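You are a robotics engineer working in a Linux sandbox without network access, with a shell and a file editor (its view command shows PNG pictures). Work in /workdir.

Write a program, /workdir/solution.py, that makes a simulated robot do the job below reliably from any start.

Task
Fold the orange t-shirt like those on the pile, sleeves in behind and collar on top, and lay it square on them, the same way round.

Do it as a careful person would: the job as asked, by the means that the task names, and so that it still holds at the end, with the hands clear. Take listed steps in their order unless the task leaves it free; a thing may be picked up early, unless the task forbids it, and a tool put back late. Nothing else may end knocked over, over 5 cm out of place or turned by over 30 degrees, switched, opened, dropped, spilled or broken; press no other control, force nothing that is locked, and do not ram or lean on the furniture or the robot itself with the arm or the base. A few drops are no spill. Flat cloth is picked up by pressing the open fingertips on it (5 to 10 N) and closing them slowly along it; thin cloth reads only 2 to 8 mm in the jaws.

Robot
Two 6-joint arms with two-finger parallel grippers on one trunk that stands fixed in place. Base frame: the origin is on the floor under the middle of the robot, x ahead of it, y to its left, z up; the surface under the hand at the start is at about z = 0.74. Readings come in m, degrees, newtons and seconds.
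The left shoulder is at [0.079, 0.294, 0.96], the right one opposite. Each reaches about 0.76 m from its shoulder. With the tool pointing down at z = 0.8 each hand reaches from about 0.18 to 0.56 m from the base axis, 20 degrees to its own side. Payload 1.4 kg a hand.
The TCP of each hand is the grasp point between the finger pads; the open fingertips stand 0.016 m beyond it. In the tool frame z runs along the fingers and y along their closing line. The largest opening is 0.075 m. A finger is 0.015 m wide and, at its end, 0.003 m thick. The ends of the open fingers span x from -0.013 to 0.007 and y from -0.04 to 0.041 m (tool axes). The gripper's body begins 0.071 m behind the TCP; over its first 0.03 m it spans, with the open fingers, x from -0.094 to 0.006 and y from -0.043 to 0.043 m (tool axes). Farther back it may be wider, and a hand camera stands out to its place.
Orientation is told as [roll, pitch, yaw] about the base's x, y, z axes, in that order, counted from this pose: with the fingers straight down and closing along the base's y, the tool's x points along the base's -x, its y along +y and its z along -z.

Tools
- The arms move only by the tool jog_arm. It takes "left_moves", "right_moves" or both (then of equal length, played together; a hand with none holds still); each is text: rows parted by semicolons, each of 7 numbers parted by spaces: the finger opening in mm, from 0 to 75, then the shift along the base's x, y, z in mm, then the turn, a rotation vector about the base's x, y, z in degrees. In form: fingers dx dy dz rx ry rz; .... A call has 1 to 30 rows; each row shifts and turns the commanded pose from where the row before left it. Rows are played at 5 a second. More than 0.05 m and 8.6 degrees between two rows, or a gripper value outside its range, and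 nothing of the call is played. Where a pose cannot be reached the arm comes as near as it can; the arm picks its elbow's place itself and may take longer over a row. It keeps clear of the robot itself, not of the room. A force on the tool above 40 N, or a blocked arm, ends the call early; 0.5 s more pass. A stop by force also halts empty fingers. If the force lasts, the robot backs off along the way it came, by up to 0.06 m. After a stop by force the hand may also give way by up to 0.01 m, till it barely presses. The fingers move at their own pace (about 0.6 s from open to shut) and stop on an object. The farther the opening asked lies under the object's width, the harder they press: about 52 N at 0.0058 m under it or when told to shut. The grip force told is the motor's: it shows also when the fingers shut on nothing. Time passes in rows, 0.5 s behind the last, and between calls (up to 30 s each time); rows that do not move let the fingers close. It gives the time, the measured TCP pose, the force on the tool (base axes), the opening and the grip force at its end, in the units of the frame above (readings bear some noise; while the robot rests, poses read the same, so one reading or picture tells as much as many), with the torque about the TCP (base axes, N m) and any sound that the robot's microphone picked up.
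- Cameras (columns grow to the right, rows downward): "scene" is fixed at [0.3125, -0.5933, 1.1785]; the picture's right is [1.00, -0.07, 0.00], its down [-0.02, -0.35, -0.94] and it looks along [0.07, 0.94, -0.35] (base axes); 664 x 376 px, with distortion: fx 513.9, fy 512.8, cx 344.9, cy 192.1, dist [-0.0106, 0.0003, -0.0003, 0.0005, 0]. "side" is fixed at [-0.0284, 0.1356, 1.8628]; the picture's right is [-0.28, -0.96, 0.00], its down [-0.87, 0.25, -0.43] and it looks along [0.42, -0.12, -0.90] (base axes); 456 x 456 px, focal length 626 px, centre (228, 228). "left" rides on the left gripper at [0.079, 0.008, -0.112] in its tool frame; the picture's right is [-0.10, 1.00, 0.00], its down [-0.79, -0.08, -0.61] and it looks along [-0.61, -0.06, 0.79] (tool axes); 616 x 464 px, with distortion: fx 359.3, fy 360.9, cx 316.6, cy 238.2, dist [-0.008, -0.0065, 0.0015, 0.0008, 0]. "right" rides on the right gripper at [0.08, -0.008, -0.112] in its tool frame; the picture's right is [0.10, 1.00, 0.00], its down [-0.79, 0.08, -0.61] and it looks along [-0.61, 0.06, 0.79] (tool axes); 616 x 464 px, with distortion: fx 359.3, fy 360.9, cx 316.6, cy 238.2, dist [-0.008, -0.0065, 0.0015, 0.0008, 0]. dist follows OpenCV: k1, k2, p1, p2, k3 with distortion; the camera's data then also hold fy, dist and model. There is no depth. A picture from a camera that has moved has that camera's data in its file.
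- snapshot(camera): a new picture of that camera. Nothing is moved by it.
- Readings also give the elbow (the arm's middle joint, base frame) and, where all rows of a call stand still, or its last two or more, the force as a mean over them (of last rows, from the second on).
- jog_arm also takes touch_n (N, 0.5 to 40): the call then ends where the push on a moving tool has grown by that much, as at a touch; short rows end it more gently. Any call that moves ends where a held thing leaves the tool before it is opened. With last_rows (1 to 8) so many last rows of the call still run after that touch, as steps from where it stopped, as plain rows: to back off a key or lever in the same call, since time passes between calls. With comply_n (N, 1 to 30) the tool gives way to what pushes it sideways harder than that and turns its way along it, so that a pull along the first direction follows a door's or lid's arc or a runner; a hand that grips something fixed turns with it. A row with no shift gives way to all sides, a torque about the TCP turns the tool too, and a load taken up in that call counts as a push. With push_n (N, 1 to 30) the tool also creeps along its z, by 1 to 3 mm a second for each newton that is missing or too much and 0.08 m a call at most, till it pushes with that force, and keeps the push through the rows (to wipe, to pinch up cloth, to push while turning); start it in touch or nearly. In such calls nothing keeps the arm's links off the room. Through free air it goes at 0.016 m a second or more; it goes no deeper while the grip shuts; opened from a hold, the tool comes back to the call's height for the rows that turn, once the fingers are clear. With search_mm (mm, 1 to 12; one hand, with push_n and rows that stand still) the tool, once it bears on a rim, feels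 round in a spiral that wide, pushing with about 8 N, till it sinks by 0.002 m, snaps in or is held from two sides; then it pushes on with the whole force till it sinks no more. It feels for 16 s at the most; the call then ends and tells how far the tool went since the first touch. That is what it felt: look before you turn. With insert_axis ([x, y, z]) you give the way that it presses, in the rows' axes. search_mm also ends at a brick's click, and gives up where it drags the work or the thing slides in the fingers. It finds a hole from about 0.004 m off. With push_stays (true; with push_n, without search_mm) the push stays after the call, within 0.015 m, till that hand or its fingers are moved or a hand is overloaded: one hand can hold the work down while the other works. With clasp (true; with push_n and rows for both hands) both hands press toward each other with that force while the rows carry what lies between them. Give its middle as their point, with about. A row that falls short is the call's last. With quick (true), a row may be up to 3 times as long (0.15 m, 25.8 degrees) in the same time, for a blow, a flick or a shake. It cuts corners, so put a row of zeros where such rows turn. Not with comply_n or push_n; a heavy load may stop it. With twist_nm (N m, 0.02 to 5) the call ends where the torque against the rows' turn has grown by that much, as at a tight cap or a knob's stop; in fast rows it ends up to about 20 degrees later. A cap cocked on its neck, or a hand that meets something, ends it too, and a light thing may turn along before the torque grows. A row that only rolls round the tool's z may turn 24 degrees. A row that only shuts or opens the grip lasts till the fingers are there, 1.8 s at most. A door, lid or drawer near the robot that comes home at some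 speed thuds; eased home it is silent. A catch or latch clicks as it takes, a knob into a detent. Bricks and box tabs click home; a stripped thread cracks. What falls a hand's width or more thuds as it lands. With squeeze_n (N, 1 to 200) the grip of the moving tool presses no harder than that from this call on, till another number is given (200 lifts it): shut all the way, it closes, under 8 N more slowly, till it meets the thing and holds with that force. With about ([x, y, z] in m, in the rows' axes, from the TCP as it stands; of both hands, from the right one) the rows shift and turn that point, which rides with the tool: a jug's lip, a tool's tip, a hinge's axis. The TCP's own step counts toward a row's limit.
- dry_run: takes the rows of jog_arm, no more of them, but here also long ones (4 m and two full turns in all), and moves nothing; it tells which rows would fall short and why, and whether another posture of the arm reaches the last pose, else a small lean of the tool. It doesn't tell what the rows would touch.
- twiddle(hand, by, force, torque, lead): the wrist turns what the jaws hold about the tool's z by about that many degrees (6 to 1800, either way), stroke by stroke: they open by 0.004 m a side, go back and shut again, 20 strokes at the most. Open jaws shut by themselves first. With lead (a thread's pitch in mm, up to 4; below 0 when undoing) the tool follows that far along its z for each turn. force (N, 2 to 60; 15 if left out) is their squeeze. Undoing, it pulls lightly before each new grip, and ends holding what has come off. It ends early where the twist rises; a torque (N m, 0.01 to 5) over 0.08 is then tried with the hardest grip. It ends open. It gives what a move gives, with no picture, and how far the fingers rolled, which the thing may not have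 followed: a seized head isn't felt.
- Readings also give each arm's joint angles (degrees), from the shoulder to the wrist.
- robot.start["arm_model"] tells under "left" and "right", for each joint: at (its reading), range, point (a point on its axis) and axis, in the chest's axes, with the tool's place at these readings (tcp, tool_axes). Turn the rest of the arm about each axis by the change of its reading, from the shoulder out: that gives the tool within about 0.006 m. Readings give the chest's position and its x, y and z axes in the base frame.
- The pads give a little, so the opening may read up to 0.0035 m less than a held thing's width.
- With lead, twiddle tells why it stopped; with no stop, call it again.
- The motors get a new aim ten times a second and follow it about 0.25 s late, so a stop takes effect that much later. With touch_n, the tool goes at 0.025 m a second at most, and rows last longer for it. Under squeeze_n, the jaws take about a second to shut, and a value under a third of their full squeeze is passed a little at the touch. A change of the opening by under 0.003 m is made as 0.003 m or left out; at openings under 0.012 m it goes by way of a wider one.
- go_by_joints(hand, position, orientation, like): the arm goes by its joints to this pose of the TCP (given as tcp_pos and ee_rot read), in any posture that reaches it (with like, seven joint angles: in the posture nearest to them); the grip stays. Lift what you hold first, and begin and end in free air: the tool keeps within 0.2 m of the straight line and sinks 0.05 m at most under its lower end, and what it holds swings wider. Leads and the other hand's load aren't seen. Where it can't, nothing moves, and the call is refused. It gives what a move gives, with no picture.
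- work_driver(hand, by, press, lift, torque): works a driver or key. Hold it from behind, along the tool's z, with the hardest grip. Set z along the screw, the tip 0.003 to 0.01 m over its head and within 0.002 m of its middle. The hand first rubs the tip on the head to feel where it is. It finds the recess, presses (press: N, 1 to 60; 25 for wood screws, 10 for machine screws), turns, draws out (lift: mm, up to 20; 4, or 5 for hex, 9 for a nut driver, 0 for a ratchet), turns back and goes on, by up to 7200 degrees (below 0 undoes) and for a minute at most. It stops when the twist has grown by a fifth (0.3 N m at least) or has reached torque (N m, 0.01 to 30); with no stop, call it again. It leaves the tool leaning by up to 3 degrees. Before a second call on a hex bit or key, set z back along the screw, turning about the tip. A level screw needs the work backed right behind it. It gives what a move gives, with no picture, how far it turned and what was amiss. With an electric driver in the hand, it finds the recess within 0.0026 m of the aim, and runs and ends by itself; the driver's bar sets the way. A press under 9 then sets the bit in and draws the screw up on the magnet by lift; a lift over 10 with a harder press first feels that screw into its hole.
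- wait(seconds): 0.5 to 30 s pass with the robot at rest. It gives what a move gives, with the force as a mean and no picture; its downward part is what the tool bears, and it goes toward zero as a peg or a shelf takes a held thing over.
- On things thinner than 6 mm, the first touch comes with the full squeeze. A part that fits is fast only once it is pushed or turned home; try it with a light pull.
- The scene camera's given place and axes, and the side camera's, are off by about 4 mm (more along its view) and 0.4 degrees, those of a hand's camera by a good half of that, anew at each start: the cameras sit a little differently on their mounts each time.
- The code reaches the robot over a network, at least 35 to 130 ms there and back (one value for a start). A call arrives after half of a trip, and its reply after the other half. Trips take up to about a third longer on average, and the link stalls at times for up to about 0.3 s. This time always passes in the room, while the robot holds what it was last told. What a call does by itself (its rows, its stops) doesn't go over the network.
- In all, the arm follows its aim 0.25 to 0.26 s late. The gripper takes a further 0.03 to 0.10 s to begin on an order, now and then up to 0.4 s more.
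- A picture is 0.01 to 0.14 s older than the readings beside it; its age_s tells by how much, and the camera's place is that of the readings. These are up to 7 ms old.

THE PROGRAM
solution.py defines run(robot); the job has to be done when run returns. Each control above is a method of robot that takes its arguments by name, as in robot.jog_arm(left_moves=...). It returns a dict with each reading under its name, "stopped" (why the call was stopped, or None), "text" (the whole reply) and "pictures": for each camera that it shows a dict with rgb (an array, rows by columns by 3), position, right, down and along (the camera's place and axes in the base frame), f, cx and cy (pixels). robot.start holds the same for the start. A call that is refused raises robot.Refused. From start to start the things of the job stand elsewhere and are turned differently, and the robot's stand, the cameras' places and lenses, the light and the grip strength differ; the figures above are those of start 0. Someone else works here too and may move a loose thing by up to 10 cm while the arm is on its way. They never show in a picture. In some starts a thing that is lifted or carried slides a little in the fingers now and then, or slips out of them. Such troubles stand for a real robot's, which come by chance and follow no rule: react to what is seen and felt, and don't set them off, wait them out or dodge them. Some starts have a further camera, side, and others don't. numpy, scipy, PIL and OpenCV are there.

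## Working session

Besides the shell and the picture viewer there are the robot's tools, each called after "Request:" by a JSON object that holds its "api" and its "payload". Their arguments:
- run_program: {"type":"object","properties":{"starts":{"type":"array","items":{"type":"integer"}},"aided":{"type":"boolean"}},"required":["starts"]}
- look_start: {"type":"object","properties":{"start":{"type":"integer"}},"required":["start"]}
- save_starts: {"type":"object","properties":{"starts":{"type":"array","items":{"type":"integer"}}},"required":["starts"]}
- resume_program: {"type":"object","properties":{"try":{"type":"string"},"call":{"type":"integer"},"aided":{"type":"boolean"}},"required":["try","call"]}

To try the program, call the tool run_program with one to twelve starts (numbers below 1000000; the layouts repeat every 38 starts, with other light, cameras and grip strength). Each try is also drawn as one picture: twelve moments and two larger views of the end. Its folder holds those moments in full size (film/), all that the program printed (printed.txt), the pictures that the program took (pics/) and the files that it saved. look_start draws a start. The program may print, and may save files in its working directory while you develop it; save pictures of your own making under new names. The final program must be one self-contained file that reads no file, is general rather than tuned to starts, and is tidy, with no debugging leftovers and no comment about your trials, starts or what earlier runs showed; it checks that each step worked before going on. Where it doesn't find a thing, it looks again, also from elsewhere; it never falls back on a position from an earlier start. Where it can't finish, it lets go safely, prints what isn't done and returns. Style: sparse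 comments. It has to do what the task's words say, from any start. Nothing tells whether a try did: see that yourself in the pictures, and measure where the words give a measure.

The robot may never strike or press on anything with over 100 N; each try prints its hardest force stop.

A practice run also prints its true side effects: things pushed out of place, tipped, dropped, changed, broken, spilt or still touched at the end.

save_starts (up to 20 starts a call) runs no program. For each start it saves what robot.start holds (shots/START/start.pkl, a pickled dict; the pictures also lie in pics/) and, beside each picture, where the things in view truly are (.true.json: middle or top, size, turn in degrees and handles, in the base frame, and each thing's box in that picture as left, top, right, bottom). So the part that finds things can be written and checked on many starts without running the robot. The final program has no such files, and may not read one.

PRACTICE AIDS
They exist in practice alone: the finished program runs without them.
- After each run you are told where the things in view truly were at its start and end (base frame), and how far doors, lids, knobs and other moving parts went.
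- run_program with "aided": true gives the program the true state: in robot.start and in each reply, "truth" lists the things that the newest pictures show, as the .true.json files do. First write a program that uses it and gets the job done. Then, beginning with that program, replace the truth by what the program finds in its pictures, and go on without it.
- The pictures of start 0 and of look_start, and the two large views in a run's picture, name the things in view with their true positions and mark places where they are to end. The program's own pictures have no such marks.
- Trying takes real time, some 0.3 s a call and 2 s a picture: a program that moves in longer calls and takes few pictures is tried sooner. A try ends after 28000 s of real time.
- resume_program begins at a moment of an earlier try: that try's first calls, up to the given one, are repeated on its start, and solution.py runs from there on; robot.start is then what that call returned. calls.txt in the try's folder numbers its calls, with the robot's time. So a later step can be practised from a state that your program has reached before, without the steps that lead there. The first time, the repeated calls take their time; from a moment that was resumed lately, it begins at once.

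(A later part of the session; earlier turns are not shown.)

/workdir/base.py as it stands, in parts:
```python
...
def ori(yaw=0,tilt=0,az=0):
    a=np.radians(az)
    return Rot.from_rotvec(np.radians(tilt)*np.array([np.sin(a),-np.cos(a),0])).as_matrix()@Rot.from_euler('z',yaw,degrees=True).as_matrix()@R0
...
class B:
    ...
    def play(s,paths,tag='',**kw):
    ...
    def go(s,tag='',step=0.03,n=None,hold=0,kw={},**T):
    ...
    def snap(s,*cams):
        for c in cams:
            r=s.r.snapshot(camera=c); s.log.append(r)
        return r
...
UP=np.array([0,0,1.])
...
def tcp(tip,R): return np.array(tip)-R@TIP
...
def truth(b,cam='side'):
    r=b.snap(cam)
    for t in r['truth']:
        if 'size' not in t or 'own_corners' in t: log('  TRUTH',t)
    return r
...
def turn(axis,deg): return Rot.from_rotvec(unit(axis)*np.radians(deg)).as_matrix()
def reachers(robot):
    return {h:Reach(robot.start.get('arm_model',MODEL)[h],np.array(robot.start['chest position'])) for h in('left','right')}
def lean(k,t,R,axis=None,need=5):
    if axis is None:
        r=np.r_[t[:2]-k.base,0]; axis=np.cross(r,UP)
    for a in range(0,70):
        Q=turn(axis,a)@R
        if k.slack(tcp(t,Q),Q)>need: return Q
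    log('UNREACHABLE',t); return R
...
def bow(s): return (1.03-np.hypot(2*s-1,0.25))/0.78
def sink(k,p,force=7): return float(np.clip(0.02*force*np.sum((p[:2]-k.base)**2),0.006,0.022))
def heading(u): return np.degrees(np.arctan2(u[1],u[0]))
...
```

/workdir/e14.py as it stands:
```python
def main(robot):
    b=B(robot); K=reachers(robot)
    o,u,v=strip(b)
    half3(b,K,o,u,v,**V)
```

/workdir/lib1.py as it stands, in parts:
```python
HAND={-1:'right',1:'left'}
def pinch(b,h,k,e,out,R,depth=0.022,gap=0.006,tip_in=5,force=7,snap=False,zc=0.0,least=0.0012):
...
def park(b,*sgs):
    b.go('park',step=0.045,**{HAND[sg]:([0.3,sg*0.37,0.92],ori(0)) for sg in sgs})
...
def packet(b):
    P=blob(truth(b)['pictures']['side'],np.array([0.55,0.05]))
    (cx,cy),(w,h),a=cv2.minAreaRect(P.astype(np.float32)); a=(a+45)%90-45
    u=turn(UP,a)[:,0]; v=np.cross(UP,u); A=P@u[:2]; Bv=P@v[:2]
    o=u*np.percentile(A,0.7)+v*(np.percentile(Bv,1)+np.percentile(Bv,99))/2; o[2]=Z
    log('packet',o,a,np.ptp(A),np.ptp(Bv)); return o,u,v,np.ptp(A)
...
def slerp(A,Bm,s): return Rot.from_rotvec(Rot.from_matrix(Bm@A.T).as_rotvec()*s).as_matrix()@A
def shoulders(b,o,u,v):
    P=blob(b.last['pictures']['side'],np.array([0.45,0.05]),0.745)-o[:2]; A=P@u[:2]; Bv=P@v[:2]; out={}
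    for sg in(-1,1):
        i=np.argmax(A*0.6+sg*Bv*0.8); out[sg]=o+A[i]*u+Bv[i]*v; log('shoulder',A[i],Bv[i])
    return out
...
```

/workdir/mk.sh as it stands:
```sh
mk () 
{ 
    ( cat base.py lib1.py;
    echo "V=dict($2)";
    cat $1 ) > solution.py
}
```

```bash
cd /workdir; cat vis0.py vis1.py vis2.py top.py sheets.py mock.py t3.py; python3 t3.py | head -50; ls runs
```

```text
import pickle, json, glob, numpy as np, cv2
from scipy.spatial.transform import Rotation as Rot
def load(s):
    d=pickle.load(open(f'shots/{s}/start.pkl','rb')); th={}
    for f in glob.glob(f'shots/{s}/pics/*.true.json'):
        for t in json.load(open(f))['things']: th[(t['name'],tuple(t['centre']))]=t
    sh=[t for t in th.values() if 'own_corners' in t][0]; p=sorted([t for t in th.values() if 'size' in t],key=lambda t:-t['centre'][2])
    return d,sh,p
def proj(c,P):
    R=np.array([c['right'],c['down'],c['along']]); q=(P-np.array(c['position']))@R.T
    x=q[...,0]/q[...,2]; y=q[...,1]/q[...,2]
    if 'dist' in c:
        k1,k2,p1,p2,k3=c['dist']; r2=x*x+y*y; k=1+k1*r2+k2*r2*r2+k3*r2**3
        x,y=x*k+2*p1*x*y+p2*(r2+2*x*x),y*k+p1*(r2+2*y*y)+2*p2*x*y
    return np.stack([c['f']*x+c['cx'],c.get('fy',c['f'])*y+c['cy']],-1)
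def frame(sh):
    c=np.array(sh['own_corners']); o=(c[0]+c[1])/2; u=np.array(sh['neck'])-o; u[2]=0; u/=np.linalg.norm(u); return o,u,np.array([-u[1],u[0],0])
if __name__=='__main__':
    U,V=np.meshgrid(np.arange(0.5,-0.05,-0.001),np.arange(0.33,-0.33,-0.001),indexing='ij')
    acc=[];ims=[]
    for s in range(38):
        d,sh,p=load(s); o,u,v=frame(sh)
        P=o+U[...,None]*u+V[...,None]*v
        c=d['pictures']['side']; px=proj(c,P).astype(np.float32)
        im=cv2.remap(c['rgb'],px[...,0],px[...,1],cv2.INTER_LINEAR); acc.append(im)
        if s<3: print((np.array(sh['own_corners'])-o)@np.array([u,v]).T)
    acc=np.array(acc).astype(float); w=(acc[...,0]>90)*1.0
    m=(acc*w[...,None]).sum(0)/(w.sum(0)[...,None]+1e-6)
    m=np.ascontiguousarray(m.astype(np.uint8)[...,::-1]); m=cv2.resize(m,None,fx=1.6,fy=1.6)
    for a in np.arange(-0.3,0.31,0.05): x=int((0.33-a)*1600); cv2.line(m,(x,0),(x,2000),(90,60,0),1); cv2.putText(m,f'{a:.2f}',(x,12),0,0.4,(0,0,0))
    for a in np.arange(0,0.51,0.05): y=int((0.5-a)*1600); cv2.line(m,(0,y),(2000,y),(90,60,0),1); cv2.putText(m,f'{a:.2f}',(0,y),0,0.4,(0,0,0))
    cv2.imwrite('tmp/t.png',m)
from vis0 import *
from scipy.optimize import least_squares
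H=np.array([[0,0.1665],[0.265,0.168],[0.25,0.203],[0.34,0.260],[0.38,0.195],[0.405,0.142],[0.44,0.067],[0.453,0.053],[0.44,0.03]])
T=np.vstack([H,[[0.435,0]],(H*[1,-1])[::-1]])
def rays(c,px):
    K=np.array([[c['f'],0,c['cx']],[0,c.get('fy',c['f']),c['cy']],[0,0,1.]])
    n=cv2.undistortPoints(np.asarray(px,float).reshape(-1,1,2),K,np.array(c.get('dist',[0.]*5),float)).reshape(-1,2)
    return np.c_[n,np.ones(len(n))]@np.array([c['right'],c['down'],c['along']])
def orange(rgb):
    f=cv2.GaussianBlur(rgb,(0,0),0.8).astype(float); r,g,b=f[...,0],f[...,1],f[...,2]
    return ((r-b)/(r+10)>0.4)&(r>70)&(r>g*1.2)
def edge(rgb):
    m=cv2.morphologyEx(orange(rgb).astype(np.uint8),cv2.MORPH_OPEN,np.ones((3,3)))
    dark=cv2.morphologyEx(((rgb.max(2)<85)&(m==0)).astype(np.uint8),cv2.MORPH_OPEN,np.ones((5,5))); dark=cv2.dilate(dark,np.ones((11,11)))
    cs,_=cv2.findContours(m,cv2.RETR_EXTERNAL,cv2.CHAIN_APPROX_NONE)
    p=np.vstack([c[:,0] for c in cs if len(c)>40]); h,w=m.shape
    ok=(p[:,0]>2)&(p[:,1]>2)&(p[:,0]<w-3)&(p[:,1]<h-3)&(dark[p[:,1],p[:,0]]==0)
    return p[ok]
def pd(P,T):
    A=T;D=np.roll(T,-1,0)-T
    t=np.clip(((P[:,None]-A)*D).sum(2)/(D*D).sum(1),0,1); e=P[:,None]-A-t[...,None]*D
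    d=np.linalg.norm(e,axis=2); i=d.argmin(1); k=np.arange(len(P))
    return d[k,i]*np.sign(e[k,i,0]*D[i,1]-e[k,i,1]*D[i,0])
if __name__=='__main__':
  for h in('left','right'):
    out=[]
    for s in range(0,38,2):
        d,sh,p=load(s); o,u,v=frame(sh); c=d['pictures'][h]
        r=rays(c,edge(c['rgb'])[::3])
        def uv(x,r):
            rr=Rot.from_rotvec(x[:3]).apply(r); C=c['position']+x[3:]
            P=C+rr*((0.743-C[2])/rr[:,2])[:,None]; return (P-o)@np.array([u,v]).T
        x=np.zeros(6)
        for g in(0.06,0.02,0.008):
            q=r[np.abs(pd(uv(x,r),T))<g]
            x=least_squares(lambda x:np.r_[pd(uv(x,q),T)/0.002,x[3:]/0.01,x[:3]/0.1],x,loss='soft_l1').x
        print(h,s,np.degrees(x[:3]).round(1),(x[3:]*1000).round(0),len(q),np.round(np.std(pd(uv(x,q),T))*1000,1),d[h+'_joint angles'])
        out.append(np.r_[np.degrees(x[:3]),x[3:]*1000])
    print(np.mean(out,0).round(1),np.std(out,0).round(1))
from vis0 import *
X,Y=np.meshgrid(np.arange(1.0,0.05,-0.004),np.arange(0.7,-0.8,-0.004),indexing='ij')
P=np.stack([X,Y,X*0+0.74],-1)
ims=[]
for s in [0,1,3,6,7,8,9,13,14,16,17,20,27,33,36,37]:
    d,sh,p=load(s); out=np.zeros(X.shape+(3,),np.uint8)
    for cn in('scene','side'):
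        c=d['pictures'][cn]; px=proj(c,P).astype(np.float32)
        im=cv2.remap(c['rgb'],px[...,0],px[...,1],cv2.INTER_LINEAR); im[(P-c['position'])@c['along']<0.05]=0
        ok=im.max(2)>out.max(2)*0.7; out[ok]=im[ok]
    out=np.ascontiguousarray(out[...,::-1])
    for a in np.arange(0.1,1,0.1): y=int((1-a)/0.004); cv2.line(out,(0,y),(2000,y),(200,100,0) if abs(a-0.2)>0.01 else (0,0,255),1)
    cv2.line(out,(175,0),(175,500),(200,100,0),1); cv2.putText(out,str(s),(4,20),0,0.7,(0,255,0),2)
    ims.append(out)
cv2.imwrite('tmp/t.png',np.vstack([np.hstack(ims[i:i+4]) for i in range(0,16,4)]))
import sys,glob,os,json,cv2,numpy as np
from vis0 import proj
def rect(f,x=(0.75,0.15),y=(0.3,-0.3),res=0.0012,z=0.75,grid=True):
    c=json.load(open(f[:-4]+'.json')); im=cv2.imread(f)
    X,Y=np.meshgrid(np.arange(x[0],x[1],-res),np.arange(y[0],y[1],-res),indexing='ij')
    px=proj(c,np.stack([X,Y,X*0+z],-1)).astype(np.float32); o=cv2.remap(im,px[...,0],px[...,1],cv2.INTER_CUBIC)
    if grid:
        for a in np.arange(-1,1,0.05):
            for bb in np.arange(-1,1,0.05): cv2.circle(o,(int((y[0]-bb)/res),int((x[0]-a)/res)),1,(255,80,0) if abs(bb)>1e-6 else (0,200,0),-1)
    cv2.putText(o,f.split('/')[1][4:]+' '+os.path.basename(f)[:-4],(4,14),0,0.45,(0,120,0),1); return o
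def runs(a): return sorted(glob.glob('runs/*'),key=lambda d:(d[5:8],int(d.split('start')[1].split('_')[0])))[-int(a):] if len(a)<3 else sum([sorted(glob.glob(f'runs/{x}*'),key=lambda d:int(d.split('start')[1].split('_')[0])) for x in a.split(',')],[])
if __name__=='__main__':
    if os.path.exists('tmp/s.png'): os.remove('tmp/s.png')
    a=sys.argv[1:]; kw=eval('dict('+(a[3] if len(a)>3 else '')+')'); ims=[]
    for d in runs(a[0]):
        f=[x for x in sorted(glob.glob(d+'/pics/*side.png')) if not os.path.basename(x).startswith('000')]
        ims+=[rect(x,**kw) for x in eval('f'+a[2])]
    cols=int(a[1])
    while len(ims)%cols: ims.append(ims[0]*0)
    cv2.imwrite('tmp/s.png',np.vstack([np.hstack(ims[i:i+cols]) for i in range(0,len(ims),cols)]))
import sys,glob,os
from sheet import sheet
a=sys.argv[1:]
ds=sorted(glob.glob('runs/*'))[-int(a[0]):] if len(a[0])<3 else [glob.glob(f'runs/{x}*')[0] for x in a[0].split(',')]
fs=[]
for d in ds:
    f=sorted(glob.glob(d+'/pics/*.png')); f=[x for x in f if not os.path.basename(x).startswith('000')]
    if len(a)>3: f=eval('f'+a[3]) if a[3][0]=='[' else [x for x in f if eval(a[3],{'n':int(os.path.basename(x)[:3]),'c':os.path.basename(x)[4:-4]})]
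    print(d,len(f)); fs+=f
if os.path.exists('tmp/s.png'): os.remove('tmp/s.png')
sheet(fs,'tmp/s.png',int(a[1]),int(a[2]))
import sys,pickle,json,glob,numpy as np,runpy,os
from scipy.spatial.transform import Rotation as Rot
import base
from vis0 import load
class Mock:
    class Refused(Exception): pass
    def __init__(s,n):
        d,sh,p=load(n); s.start=d; d['truth']=[sh]+p; s.st=dict(d); s.K=base.reachers(s); s.t=0
        s.p={h:np.array(d[h+'_tcp_pos']) for h in('left','right')}; s.R={h:base.eul(d[h+'_ee_rot']) for h in s.p}; s.n=0
    def jog_arm(s,**kw):
        s.n+=1
        for h in s.p:
            if h+'_moves' not in kw: continue
            rows=kw[h+'_moves'].split(';'); assert len(rows)<=30
            for i,r in enumerate(rows):
                r=np.array(r.split(),float); assert np.linalg.norm(r[1:4])<=50.01 and np.linalg.norm(r[4:])<=8.6 or kw.get('quick'),(s.n,i,r)
                s.p[h]=s.p[h]+r[1:4]/1000; s.R[h]=Rot.from_rotvec(r[4:],degrees=True).as_matrix()@s.R[h]
                sl=s.K[h].slack(s.p[h],s.R[h])
                if sl<1: print('call',s.n,h,'row',i,'slack',round(sl,1),s.p[h].round(3),s.K[h].joints(s.p[h],s.R[h])[0].round())
                c=s.p[h]+s.R[h]@[0.08,0,-0.112]
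                if (c[0]<0.12 and c[2]<0.9) or (c[0]<0.17 and c[2]<0.865) or c[2]<0.765: print('call',s.n,h,'row',i,'camera',c.round(3))
                s.st[h+'_width']=max(r[0]/1000,0.003)
            s.st[h+'_tcp_pos']=list(s.p[h].round(4)); s.st[h+'_ee_rot']=list(Rot.from_matrix(s.R[h]@base.R0).as_euler('xyz',degrees=True).round(1))
        s.t+=len(rows)*0.2+0.6; s.st['time_s']=round(s.t,1)
        return dict(s.st)
    def snapshot(s,camera):
        if hasattr(s,'yc'):
            o=np.array([0.225,s.yc,0.742]); t=dict(own_corners=[o+[0,-.1665,0],o+[0,.1665,0],o+[.3463,.2524,0],o+[.3463,-.2524,0]],neck=o+[0.435,0,0]); s.st['truth']=[t]
        return dict(s.st)
    def wait(s,seconds): return dict(s.st)
for n in sys.argv[1:]:
    m=Mock(int(n.split(':')[0]))
    if ':' in n: m.yc=float(n.split(':')[1])
    g=runpy.run_path('solution.py'); g.get('main',g['run'])(m); print(n,'ok',m.t)
if os.path.exists('log.txt'): os.rename('log.txt','tmp/mocklog.txt')
from vis0 import *
for s in range(38):
    d,sh,p=load(s); o,u,v=frame(sh)
    if not p:
        for k in (s+38,):
            print(s,'no pile seen',o[:2].round(3)); continue
        continue
    c=np.array(p[0]['centre'][:2]); a=np.radians([x for k,x in p[0].items() if k in('yaw','turn','turn_deg')][0]+90)
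    U=np.array([np.cos(a),np.sin(a)]);V=np.array([-U[1],U[0]])
    n=c-U*0.1145+V*0.0945; f=c+U*0.1145+V*0.0945
    print(s,o[:2].round(3),round(np.degrees(np.arctan2(u[1],u[0]))),'ysl',round(o[1]+0.336*u[1],3),'pile',c.round(3),round(np.degrees(a)),'left edge',n.round(2),f.round(2))
0 [0.308 0.046] 6 ysl 0.083 pile [ 0.42  -0.393] -28 left edge [ 0.36 -0.26] [ 0.57 -0.36]
1 [0.286 0.073] 10 ysl 0.131 pile [ 0.421 -0.3  ] -15 left edge [ 0.33 -0.18] [ 0.56 -0.24]
2 [ 0.292 -0.03 ] 2 ysl -0.02 pile [ 0.468 -0.493] -5 left edge [ 0.36 -0.39] [ 0.59 -0.41]
3 [ 0.2   -0.019] -4 ysl -0.041 pile [ 0.403 -0.506] 2 left edge [ 0.29 -0.42] [ 0.51 -0.41]
4 [ 0.307 -0.012] 3 ysl 0.003 pile [ 0.452 -0.438] -1 left edge [ 0.34 -0.34] [ 0.57 -0.35]
5 [ 0.251 -0.009] -6 ysl -0.044 pile [ 0.47  -0.453] 1 left edge [ 0.35 -0.36] [ 0.58 -0.36]
6 [ 0.324 -0.163] 16 ysl -0.068 pile [ 0.511 -0.57 ] -24 left edge [ 0.44 -0.44] [ 0.65 -0.53]
7 [ 0.3   -0.154] 16 ysl -0.06 pile [ 0.501 -0.569] 15 left edge [ 0.37 -0.51] [ 0.59 -0.45]
8 [ 0.27  -0.055] 21 ysl 0.065 pile [ 0.48  -0.455] -28 left edge [ 0.42 -0.32] [ 0.63 -0.43]
9 [0.284 0.019] -10 ysl -0.038 pile [ 0.421 -0.48 ] 19 left edge [ 0.28 -0.43] [ 0.5  -0.35]
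10 no pile seen [ 0.275 -0.02 ]
11 no pile seen [0.308 0.047]
12 [ 0.252 -0.031] 2 ysl -0.018 pile [ 0.491 -0.496] 2 left edge [ 0.37 -0.41] [ 0.6 -0.4]
13 [0.242 0.103] 2 ysl 0.114 pile [ 0.47  -0.344] 11 left edge [ 0.34 -0.27] [ 0.56 -0.23]
14 [ 0.224 -0.116] 0 ysl -0.115 pile [ 0.435 -0.554] 24 left edge [ 0.29 -0.51] [ 0.5  -0.42]
15 [0.206 0.04 ] 6 ysl 0.076 pile [ 0.377 -0.415] -21 left edge [ 0.3  -0.29] [ 0.52 -0.37]
16 [0.238 0.134] -11 ysl 0.067 pile [ 0.415 -0.417] 2 left edge [ 0.3  -0.33] [ 0.53 -0.32]
17 [0.194 0.005] -1 ysl -0.001 pile [ 0.493 -0.475] 27 left edge [ 0.35 -0.44] [ 0.55 -0.34]
18 [ 0.302 -0.069] 0 ysl -0.068 pile [ 0.45  -0.458] -3 left edge [ 0.34 -0.36] [ 0.57 -0.37]
19 [0.251 0.064] 13 ysl 0.139 pile [ 0.398 -0.341] 3 left edge [ 0.28 -0.25] [ 0.51 -0.24]
20 [ 0.229 -0.078] -10 ysl -0.136 pile [ 0.416 -0.551] -12 left edge [ 0.32 -0.43] [ 0.55 -0.48]
21 [ 0.244 -0.076] 3 ysl -0.06 pile [ 0.333 -0.47 ] -8 left edge [ 0.23 -0.36] [ 0.46 -0.39]
22 [0.28  0.005] -5 ysl -0.028 pile [ 0.506 -0.468] 0 left edge [ 0.39 -0.37] [ 0.62 -0.37]
23 [ 0.297 -0.048] 3 ysl -0.03 pile [ 0.408 -0.416] -13 left edge [ 0.32 -0.3 ] [ 0.54 -0.35]
24 [ 0.301 -0.098] 7 ysl -0.058 pile [ 0.447 -0.489] -19 left edge [ 0.37 -0.36] [ 0.59 -0.44]
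25 [ 0.248 -0.048] 5 ysl -0.016 pile [ 0.356 -0.413] -1 left edge [ 0.24 -0.32] [ 0.47 -0.32]
26 [ 0.273 -0.072] 3 ysl -0.054 pile [ 0.381 -0.429] 7 left edge [ 0.26 -0.35] [ 0.48 -0.32]
27 [ 0.208 -0.066] 12 ysl 0.004 pile [ 0.297 -0.485] 4 left edge [ 0.18 -0.4 ] [ 0.4  -0.38]
28 [ 0.266 -0.052] 7 ysl -0.013 pile [ 0.425 -0.506] 2 left edge [ 0.31 -0.42] [ 0.54 -0.41]
29 [ 0.264 -0.054] 2 ysl -0.041 pile [ 0.469 -0.443] 15 left edge [ 0.33 -0.38] [ 0.56 -0.32]
30 [ 0.261 -0.016] 9 ysl 0.035 pile [ 0.462 -0.417] 24 left edge [ 0.32 -0.38] [ 0.53 -0.28]
31 [0.273 0.049] 7 ysl 0.092 pile [ 0.438 -0.382] 15 left edge [ 0.3  -0.32] [ 0.52 -0.26]
32 [ 0.218 -0.083] -7 ysl -0.126 pile [ 0.429 -0.522] 26 left edge [ 0.28 -0.49] [ 0.49 -0.39]
33 [ 0.256 -0.065] -11 ysl -0.129 pile [ 0.428 -0.599] 15 left edge [ 0.29 -0.54] [ 0.51 -0.48]
34 no pile seen [ 0.292 -0.049]
35 [0.21  0.006] 4 ysl 0.028 pile [ 0.351 -0.38 ] 28 left edge [ 0.21 -0.35] [ 0.41 -0.24]
36 [0.2   0.035] -5 ysl 0.005 pile [ 0.384 -0.465] -2 left edge [ 0.27 -0.37] [ 0.5  -0.37]
37 [0.321 0.092] 8 ysl 0.141 pile [ 0.452 -0.298] -9 left edge [ 0.35 -0.19] [ 0.58 -0.22]
002_start1
005_start8
006_start12
007_start12
008_start17
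009_start12
010_start12
010_start16
010_start5
012_start12
012_start126
012_start50
012_start88
013_start12
013_start126
013_start164
013_start202
013_start50
013_start88
014_start12
014_start126
014_start164
014_start202
014_start50
014_start88
015_start12
015_start126
015_start164
015_start202
015_start50
015_start88
016_start12
016_start126
016_start164
016_start202
016_start50
016_start88
017_start12
018_start0
018_start1
018_start33
018_start37
018_start6
018_start8
019_start1
020_start1
021_start1
022_start1
023_start1
```

View /workdir/start0/pics/000_side.png

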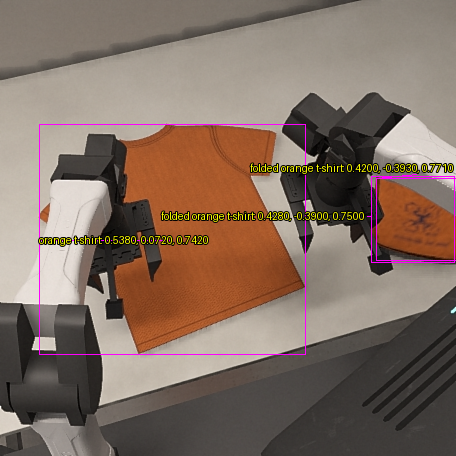

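View /workdir/start0/pics/000_scene.png

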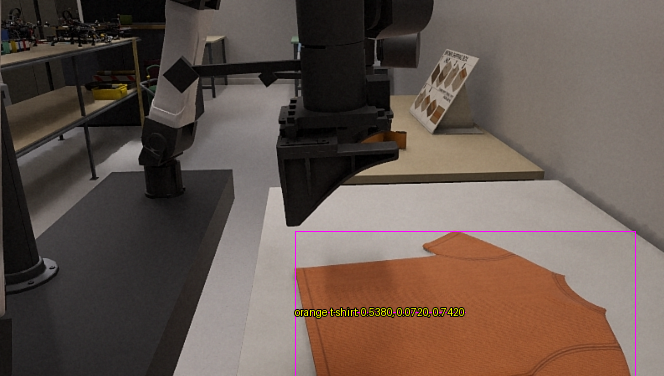

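```bash
cd /workdir; cat >> lib1.py <<'EOF'
def half4(b,K,o,u,v,apex=0.75,uend=0.05,hd=0.022,th=20,zend=0.028,ang=62,tilt=5,yend=115,zs=0.022,**_):
    yaw=heading(u); S=shoulders(b,o,u,v); p0={}; Q={}
    b.go('over',step=0.045,**{HAND[sg]:(o+0.3*u+sg*0.17*v+UP*0.11,turn(v,-15)@ori(yaw-sg*(90-ang)),30) for sg in(-1,1)})
    for sg in(-1,1):
        out=turn(UP,sg*ang)@u; h=HAND[sg]
        p0[h],Q[h]=pinch(b,h,K[h],S[sg]-u*0.008,out,ori(yaw-sg*(90-ang)),hd,snap=True)
        b.go('ease',n=1,**{h:(tcp(p0[h],Q[h]),)})
    n=26; paths={}
    for sg in(-1,1):
        h=HAND[sg]; k=K[h]; a=p0[h]; e=a+u*(uend-(a-o)@u); d=np.linalg.norm(e-a)/2
        R1=turn(v,-tilt)@turn(u,-sg*th)@ori(yaw-sg*yend); path=[]
        for s in np.arange(1,n+1)/n:
            p=a+(e-a)*s+UP*(apex*d*bow(s)+zend*s); R=lean(k,p,slerp(Q[h],R1,s)); path.append((tcp(p,R),R,0))
        path.append(path[-1]); w=-turn(UP,sg*(90-yend))@u
        for du,z,g in[(0.003,zend,10),(0.007,zend,18),(0.012,zend,24),(0.02,zs,24),(0.032,zs,24),(0.04,zs+0.01,24),(0.04,0.07,24),(0.02,0.11,24)]:
            p=e+w*du+UP*z; path.append((tcp(p,R1),R1,g))
        paths[h]=path
    for a,c in((0,13),(13,20),(20,27),(27,40)):
        b.play({h:p[a:c] for h,p in paths.items()},'arc'); b.snap('scene')
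    b.go('apart',step=0.045,**{HAND[sg]:(o+0.1*u+sg*0.22*v+UP*0.16,ori(-sg*55)) for sg in(-1,1)})
    park(b,-1,1); truth(b); b.snap('scene')
EOF
sed 's/half3/half4/' e14.py > e15.py; . ./mk.sh; mk e15.py ""; cat last.py sheet.py; tail -5 runs/018_start33/calls.txt
```

```text
import sys,glob,cv2,numpy as np,os
from top import rect
n=int(sys.argv[1]); rows=[]
kw=eval('dict('+(sys.argv[2] if len(sys.argv)>2 else 'x=(0.72,0.38),y=(0.24,-0.1),res=0.001,z=0.76')+')')
for d in sorted(glob.glob('runs/*'))[-n:]:
    ims=[rect(sorted(glob.glob(d+'/pics/*side.png'))[-1],**kw)]; H=ims[0].shape[0]
    for f in [f for f in sorted(glob.glob(d+'/pics/*scene.png')) if '000_' not in f][-3:]:
        c=cv2.imread(f)[40:,230:]; ims.append(cv2.resize(c,(int(c.shape[1]*H/c.shape[0]),H)))
    rows.append(np.hstack(ims))
W=max(r.shape[1] for r in rows); cv2.imwrite('tmp/s.png',np.vstack([np.pad(r,((0,0),(0,W-r.shape[1]),(0,0))) for r in rows]))
import sys,glob,cv2,numpy as np,os
def sheet(files,out,cols=4,w=480):
    ims=[]
    for f in files:
        im=cv2.imread(f); h=int(w*0.755); s=min(w/im.shape[1],h/im.shape[0])
        im=cv2.resize(im,None,fx=s,fy=s,interpolation=cv2.INTER_AREA if s<1 else cv2.INTER_CUBIC); c=np.zeros((h,w,3),np.uint8); c[:im.shape[0],:im.shape[1]]=im[:h,:w]
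        cv2.putText(c,os.path.basename(f)[:-4],(4,16),0,0.5,(0,160,0),2); ims.append(c)
    while len(ims)%cols: ims.append(np.zeros_like(ims[0]))
    cv2.imwrite(out,np.vstack([np.hstack(ims[i:i+cols]) for i in range(0,len(ims),cols)]))
if __name__=='__main__':
    d=sys.argv[1]; d=glob.glob(f'runs/{d}*')[0]
    fs=sorted(glob.glob(d+'/pics/*.png')); fs=[f for f in fs if not os.path.basename(f).startswith('000')]
    a=sys.argv[2:]
    cols=int(a[0]) if a else 4; w=int(a[1]) if len(a)>1 else 400
    if len(a)>2: fs=eval('fs'+a[2]) if a[2][0]=='[' else [f for f in fs if eval(a[2],{'n':int(os.path.basename(f)[:3]),'c':os.path.basename(f)[4:-4]})]
    sheet(fs,'tmp/s.png',cols,w); print(len(fs))
39 72.2 s snapshot
40 74.1 s jog_arm
41 75.3 s jog_arm
42 78.4 s jog_arm
43 78.5 s snapshot
```

Request:
{"api": "resume_program", "payload": {"try": "018_start33", "call": 43, "aided": true}}

```text
start 33: the program ran to its end; ended at 126 s after 35 calls; force stops 0; side effects: none; picture: runs/024_start33/film.png
truly, at the start (base frame, m): orange t-shirt middle [0.484, -0.109, 0.742], its own corners (two of the hem, then the upper outer ends) [[0.225, -0.228, 0.742], [0.288, 0.098, 0.742], [0.645, 0.117, 0.743], [0.549, -0.379, 0.743]], the middle of its top edge [0.683, -0.148, 0.742], 100% lying open; folded orange t-shirt middle [0.428, -0.599, 0.771], turned -75.0 degrees; folded orange t-shirt middle [0.437, -0.587, 0.75], turned -77.0 degrees
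truly, at the end (base frame, m): orange t-shirt middle [0.358, -0.045, 0.756], its own corners (two of the hem, then the upper outer ends) [[0.235, 0.001, 0.748], [0.222, 0.002, 0.761], [0.324, -0.064, 0.777], [0.408, -0.08, 0.778]], the middle of its top edge [0.36, -0.115, 0.78], 30% lying open; folded orange t-shirt middle [0.428, -0.599, 0.771], turned -75.0 degrees; folded orange t-shirt middle [0.437, -0.587, 0.75], turned -77.0 degrees
```

```bash
cd /workdir; d=$(ls -d runs/* | tail -1); cut -c1-210 $d/log.txt | grep -v TRUTH; python3 sheets.py 1 3 520
```

```text
strip [ 0.44600998 -0.01491415] -1.6979551946217453 len 0.4349390151462687 widths [np.float64(0.148), np.float64(0.158), np.float64(0.168), np.float64(0.172), np.float64(0.2)]
shoulder 0.41425242007749 -0.09741107442443002
shoulder 0.406208661718724 0.1064400917519396
over t=81.0 right cmd [ 0.5196 -0.1872  0.85  ] got [0.511, -0.1871, 0.8559] rot [-6.1, -13.5, 26.5] F [-6.7, -2.5, 0.1] w 0.03 gf 0.1 
over t=81.0 left cmd [0.5297 0.1527 0.85  ] got [0.5284, 0.152, 0.8606] rot [6.9, -14.7, -31.5] F [-7.1, 2.4, -0.5] w 0.0304 gf 0.0 
above t=82.8 right cmd [ 0.6162 -0.1162  0.7689] got [0.6109, -0.1201, 0.7776] rot [4.2, -26.6, 27.3] F [-7.4, -2.7, 0.4] w 0.0268 gf 0.1 
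down t=85.2 right cmd [ 0.6199 -0.1135  0.7319] got [0.6206, -0.1145, 0.7552] rot [4.4, -28.3, 27.2] F [-10.4, -3.2, 5.0] w 0.0268 gf 0.0 
close t=87.6 right cmd [ 0.6137 -0.1009  0.7308] got [0.6214, -0.1038, 0.7559] rot [4.6, -29.3, 27.0] F [-3.4, -2.4, 3.3] w 0.0016 gf 53.1 
ease t=88.4 right cmd [ 0.6146 -0.1018  0.7528] got [0.6216, -0.104, 0.7564] rot [4.7, -29.2, 27.0] F [-4.3, -3.0, 0.5] w 0.0016 gf 53.5 
above t=90.2 left cmd [0.6137 0.0856 0.7686] got [0.609, 0.0891, 0.7798] rot [-2.8, -28.6, -32.4] F [-10.1, 2.9, 1.2] w 0.0272 gf 0.0 
down t=92.7 left cmd [0.6171 0.0831 0.7316] got [0.6136, 0.0869, 0.758] rot [-3.0, -28.9, -31.9] F [-13.1, 4.4, 5.6] w 0.0272 gf 0.0 
close t=95.0 left cmd [0.6101 0.0709 0.7305] got [0.6185, 0.083, 0.7569] rot [-2.7, -30.4, -31.6] F [6.6, 0.4, 7.4] w 0.0 gf 39.7 
MISS
open t=95.8 left cmd [0.6101 0.0709 0.7625] got [0.6118, 0.0725, 0.7597] rot [-4.4, -30.0, -31.4] F [5.4, -2.4, -0.9] w 0.028 gf 0.0 
above t=97.0 left cmd [0.6126 0.0833 0.768 ] got [0.6119, 0.0816, 0.7602] rot [-1.4, -28.6, -31.3] F [3.6, -2.3, -1.9] w 0.0308 gf 0.0 
down t=99.5 left cmd [0.6132 0.0847 0.731 ] got [0.6119, 0.0836, 0.7584] rot [-1.0, -28.5, -31.3] F [2.4, -0.6, 6.2] w 0.0308 gf 0.0 
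close t=102.0 left cmd [0.6055 0.0712 0.7307] got [0.6184, 0.0835, 0.7577] rot [1.6, -30.0, -31.8] F [7.1, -0.6, 6.3] w 0.0 gf 35.8 
MISS
open t=103.3 left cmd [0.6055 0.0712 0.7627] got [0.6121, 0.0726, 0.7597] rot [0.6, -29.6, -32.0] F [1.2, -0.3, -0.5] w 0.0312 gf 0.1 
above t=104.6 left cmd [0.6125 0.0838 0.7693] got [0.6123, 0.0884, 0.7609] rot [-6.6, -30.1, -30.7] F [8.9, -2.5, -2.2] w 0.034 gf 0.2 
down t=107.0 left cmd [0.6126 0.0805 0.7323] got [0.6183, 0.0845, 0.7591] rot [-6.2, -31.9, -31.2] F [-0.5, 0.3, 3.9] w 0.034 gf 0.2 
close t=109.5 left cmd [0.6042 0.0657 0.7302] got [0.6174, 0.0796, 0.7566] rot [-5.8, -32.2, -31.3] F [6.5, 1.1, 5.9] w 0.0 gf 39.5 
MISS
open t=110.3 left cmd [0.6042 0.0657 0.7622] got [0.6086, 0.0662, 0.7604] rot [-7.4, -31.5, -31.5] F [3.0, -0.9, -0.5] w 0.034 gf 0.0 
ease t=111.2 left cmd [0.6103 0.0697 0.7522] got [0.6099, 0.0686, 0.7652] rot [-7.5, -31.3, -31.3] F [-8.1, 2.9, 0.3] w 0.034 gf 0.0 
arc t=114.4 right cmd [ 0.4431 -0.0994  0.8986] got [0.4485, -0.0994, 0.8977] rot [-6.6, -25.2, 71.0] F [5.0, 2.3, -0.3] w 0.0016 gf 53.1 
arc t=114.4 left cmd [0.4438 0.0768 0.8948] got [0.4493, 0.0806, 0.896] rot [7.0, -26.9, -76.9] F [4.2, -2.9, 0.2] w 0.0 gf 40.6 
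arc t=116.7 right cmd [ 0.3512 -0.0968  0.8487] got [0.3469, -0.1001, 0.8464] rot [-9.1, -20.4, 94.7] F [3.4, 1.4, -0.8] w 0.0016 gf 53.1 
arc t=116.7 left cmd [0.3544 0.0793 0.8466] got [0.3496, 0.0847, 0.8472] rot [9.4, -21.3, -100.1] F [5.2, -2.8, -0.3] w 0.0 gf 40.9 
arc t=118.8 right cmd [ 0.2723 -0.0938  0.782 ] got [0.2733, -0.0939, 0.7885] rot [-12.9, -17.0, 114.9] F [1.4, 0.0, 2.1] w 0.0016 gf 53.2 
arc t=118.8 left cmd [0.2775 0.0807 0.782 ] got [0.2764, 0.0838, 0.7886] rot [13.1, -16.3, -120.1] F [2.6, -1.7, -0.1] w 0.0 gf 40.8 
arc t=120.7 right cmd [ 0.254  -0.1017  0.8642] got [0.2483, -0.1061, 0.7786] rot [-11.8, -16.0, 116.2] F [-3.8, -2.1, 1.4] w 0.0236 gf 0.0 stopped in row 6 (right hand): the arm was blocked (arm near the robot
arc t=120.7 left cmd [0.2596 0.0897 0.8642] got [0.2556, 0.0937, 0.7825] rot [13.1, -15.9, -121.4] F [-2.6, 0.6, 1.5] w 0.024 gf 0.0 stopped in row 6 (right hand): the arm was blocked (arm near the robot's body
STOP ["left hand out of reach, approached as far as the arm canrow 6 (row 6: the arm would meet the robot's body; short by 0.003 m and 0.0 degrees)"] stopped in row 6 (right hand): the arm was blocked (arm near
apart t=123.2 right cmd [ 0.3183 -0.2312  0.9   ] got [0.326, -0.2255, 0.8973] rot [-0.4, -2.3, 57.1] F [-2.8, -2.1, -1.5] w 0.0236 gf 0.0 
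apart t=123.2 left cmd [0.3313 0.2086 0.9   ] got [0.3373, 0.2037, 0.8978] rot [0.2, -2.1, -57.4] F [-3.9, 2.5, -1.4] w 0.024 gf 0.0 
park t=125.3 right cmd [ 0.3  -0.37  0.92] got [0.3021, -0.3671, 0.9126] rot [0.4, 0.6, 1.8] F [-1.0, 0.1, -1.6] w 0.0236 gf 0.0 
park t=125.3 left cmd [0.3  0.37 0.92] got [0.3023, 0.3698, 0.9141] rot [-0.7, 0.7, -1.6] F [0.0, 0.1, -1.4] w 0.024 gf 0.0 
runs/024_start33 12
```

View /workdir/tmp/s.png

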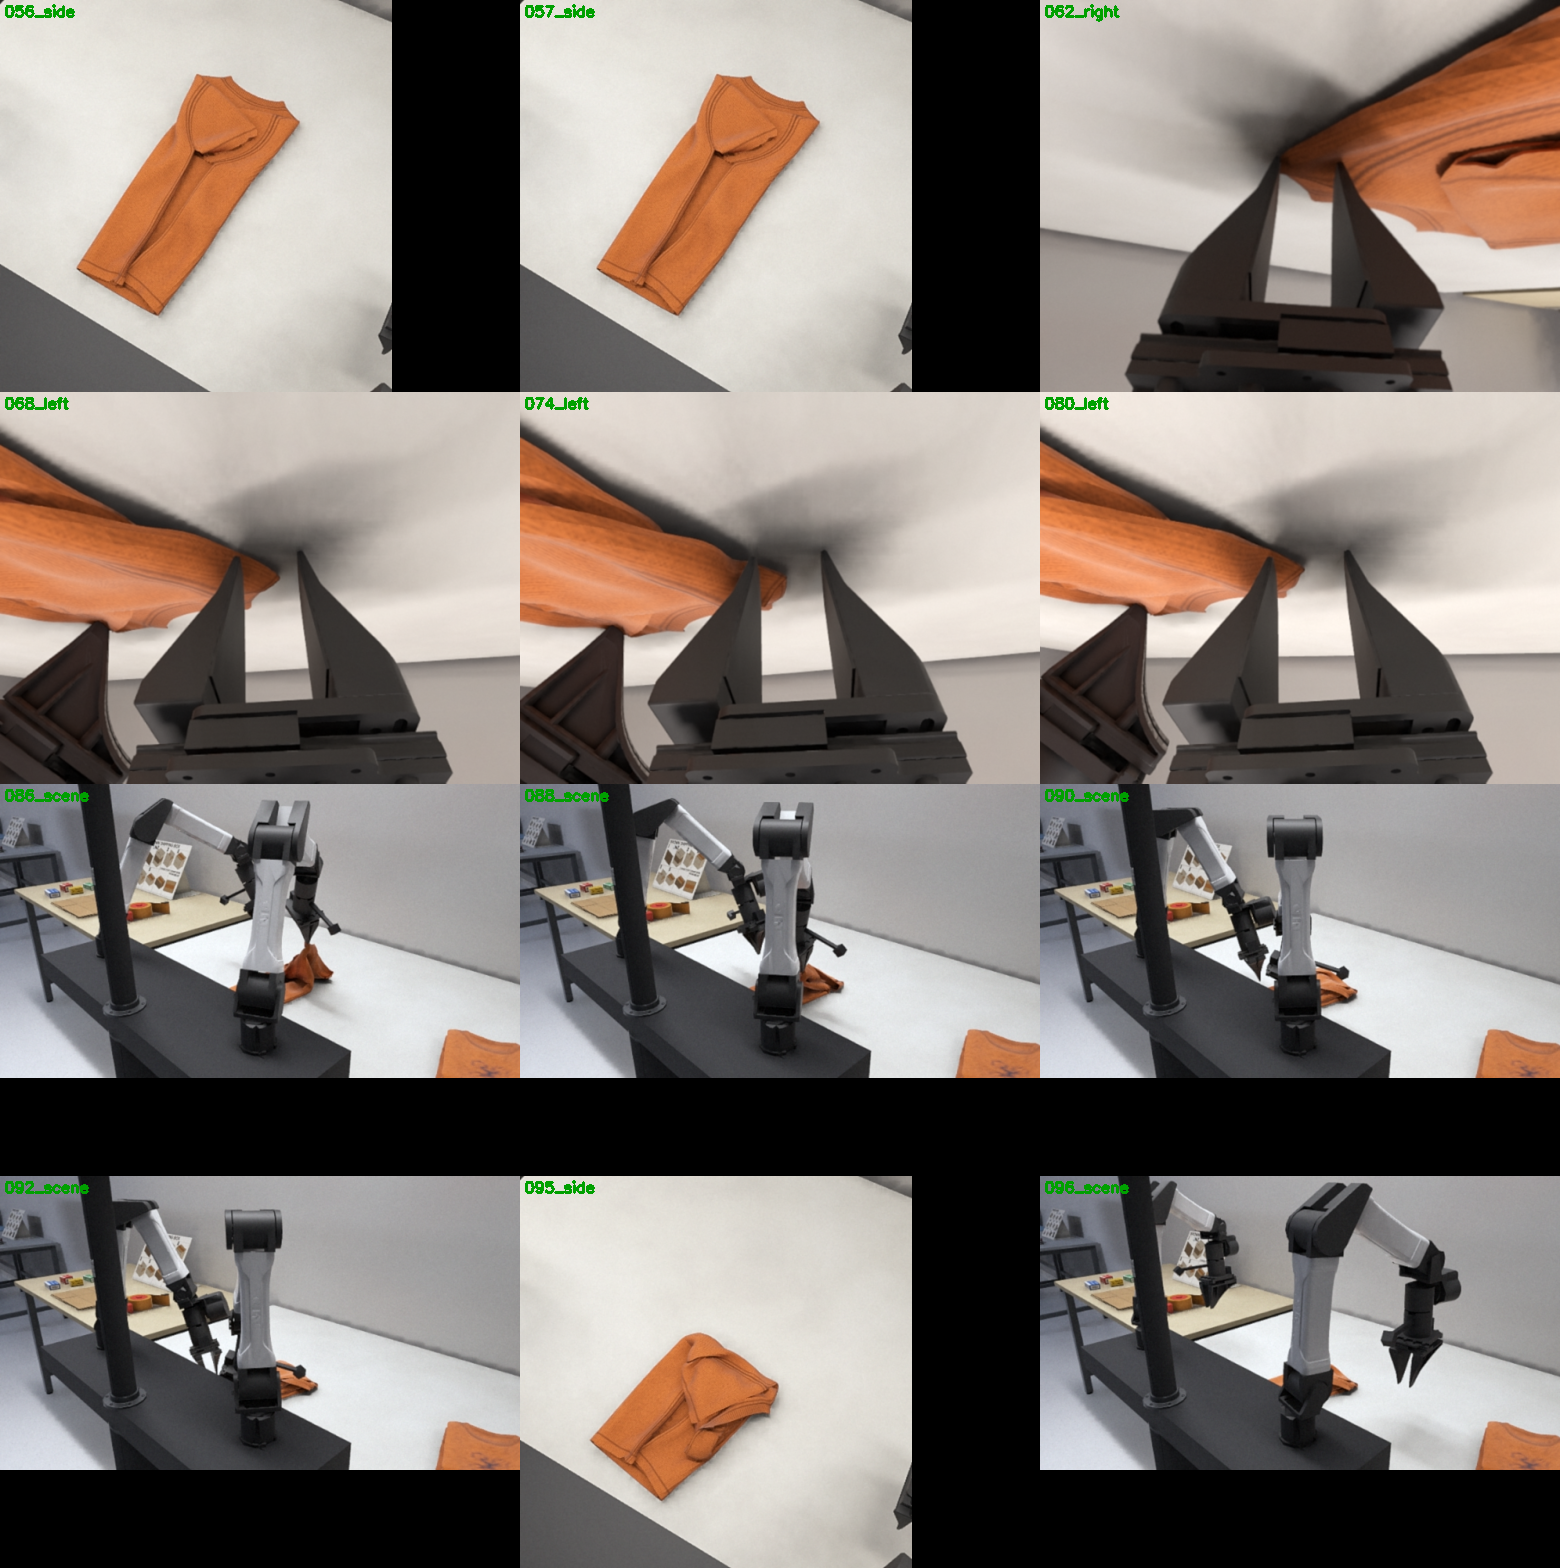

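```bash
cd /workdir; cat >> lib1.py <<'EOF'
def shove(b,h,k,p0,p1,yaw0,yaw1,force=6,w=75,top=0.025,step=0.012,dstep=5):
    def pose(p,yaw,z):
        q=p.copy(); q[2]=Z+(z if z>0 else -sink(k,p,force)); R=lean(k,np.r_[p[:2],Z-0.01],ori(yaw),need=4); return tcp(q,R),R,w
    b.go('over',step=0.045,**{h:pose(p0,yaw0,0.08)}); b.go('over',hold=1,**{h:pose(p0,yaw0,top+0.01)})
    b.go('press',step=0.005,**{h:pose(p0,yaw0,0)})
    n=int(max(np.linalg.norm(p1-p0)/step,abs(yaw1-yaw0)/dstep))+1
    b.play({h:[pose(p0+(p1-p0)*s,yaw0+(yaw1-yaw0)*s,0) for s in list(np.arange(1,n+1)/n)+[1]]},'slide')
    b.go('lift',step=0.02,**{h:pose(p1,yaw1,0.08)})
EOF
cat > e16.py <<'EOF'
def main(robot):
    b=B(robot); K=reachers(robot)
    o,u,v,L=packet(b); c=o+u*L/2; h='left'
    b.go('open',n=2,left=(None,None,75))
    p=np.array([0.44,0.1,Z])
    shove(b,h,K[h],c,p,-25,-25,**V); park(b,1); truth(b)
    shove(b,h,K[h],p,p,45,-90,**V); park(b,1); truth(b); b.snap('scene')
EOF
. ./mk.sh; mk e16.py ""
```

```text
(no output)
```

Request:
{"api": "resume_program", "payload": {"try": "020_start1", "call": 61, "aided": true}}

```text
start 1: the program ran to its end; ended at 144 s after 17 calls; force stops 0; side effects: none; picture: runs/025_start1/film.png
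truly, at the start (base frame, m): orange t-shirt middle [0.514, 0.113, 0.742], its own corners (two of the hem, then the upper outer ends) [[0.315, -0.091, 0.742], [0.257, 0.237, 0.742], [0.584, 0.382, 0.743], [0.671, -0.116, 0.743]], the middle of its top edge [0.714, 0.148, 0.742], 100% lying open; folded orange t-shirt middle [0.421, -0.3, 0.771], turned -105.0 degrees; folded orange t-shirt middle [0.431, -0.3, 0.75], turned -108.0 degrees
truly, at the end (base frame, m): orange t-shirt middle [0.45, 0.11, 0.751], its own corners (two of the hem, then the upper outer ends) [[0.399, 0.039, 0.744], [0.424, 0.002, 0.744], [0.405, 0.1, 0.75], [0.464, 0.076, 0.75]], the middle of its top edge [0.402, 0.009, 0.742], 30% lying open; folded orange t-shirt middle [0.421, -0.3, 0.771], turned -105.0 degrees; folded orange t-shirt middle [0.431, -0.3, 0.75], turned -108.0 degrees
```

```bash
cd /workdir; d=$(ls -d runs/* | tail -1); cut -c1-170 $d/log.txt | grep -v TRUTH; python3 top.py 1 3 '[-3:]' 'x=(0.72,0.24),y=(0.3,-0.14),res=0.001,z=0.76'
```

```text
packet [0.45376407 0.06959989 0.74      ] 3.2154836654663086 0.22458967772512295 0.2084802494898816
open t=112.1 left cmd [0.2928 0.3678 0.9216] got [0.2926, 0.3678, 0.9216] rot [-1.0, 1.5, -2.4] F [2.8, -0.7, 0.6] w 0.0747 gf 0.2 
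over t=114.5 left cmd [0.559  0.079  0.8344] got [0.569, 0.0765, 0.8413] rot [-0.7, -20.9, -23.9] F [-4.5, 1.4, -1.9] w 0.0747 gf 0.0 
over t=115.8 left cmd [0.559  0.079  0.7894] got [0.5594, 0.0793, 0.7988] rot [-0.6, -18.2, -24.0] F [3.3, -0.8, 1.0] w 0.0747 gf 0.1 
press t=118.8 left cmd [0.559  0.079  0.7324] got [0.5639, 0.0766, 0.7661] rot [-0.5, -19.2, -24.1] F [-3.5, 2.3, 7.7] w 0.0747 gf 0.0 
slide t=121.8 left cmd [0.4373 0.1013 0.734 ] got [0.4759, 0.0885, 0.7641] rot [-0.6, -9.3, -23.7] F [6.8, -1.0, 10.6] w 0.0747 gf 0.2 
lift t=123.7 left cmd [0.4373 0.1013 0.836 ] got [0.4375, 0.1046, 0.8215] rot [-0.1, 0.0, -24.1] F [0.5, -0.1, -1.6] w 0.0747 gf 0.0 
park t=125.7 left cmd [0.3  0.37 0.92] got [0.307, 0.3702, 0.92] rot [0.9, -1.5, 2.6] F [2.9, 1.2, 1.5] w 0.0747 gf 0.1 
over t=128.2 left cmd [0.4379 0.0979 0.836 ] got [0.4404, 0.0993, 0.8402] rot [-1.3, -0.8, 44.0] F [-4.8, 2.8, -0.3] w 0.0747 gf 0.0 
over t=129.4 left cmd [0.4379 0.0979 0.791 ] got [0.441, 0.0982, 0.8008] rot [-0.6, -0.6, 45.4] F [0.7, -0.4, 2.3] w 0.0747 gf 0.1 
press t=132.5 left cmd [0.4379 0.0979 0.734 ] got [0.4417, 0.0967, 0.7633] rot [-1.2, -0.8, 45.5] F [-2.3, 2.8, 9.7] w 0.0747 gf 0.0 
slide t=138.9 left cmd [0.44  0.103 0.734] got [0.4596, 0.0819, 0.7656] rot [4.2, -5.3, -87.9] F [4.1, -5.3, 12.4] w 0.0747 gf 0.0 
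lift t=140.7 left cmd [0.44  0.103 0.836] got [0.4345, 0.1017, 0.8201] rot [-1.0, -1.0, -88.9] F [-0.2, -0.1, -1.6] w 0.0747 gf 0.1 
park t=143.9 left cmd [0.3  0.37 0.92] got [0.3057, 0.3718, 0.9173] rot [0.2, -1.5, -0.3] F [2.8, 0.9, 0.1] w 0.0747 gf 0.0 
```

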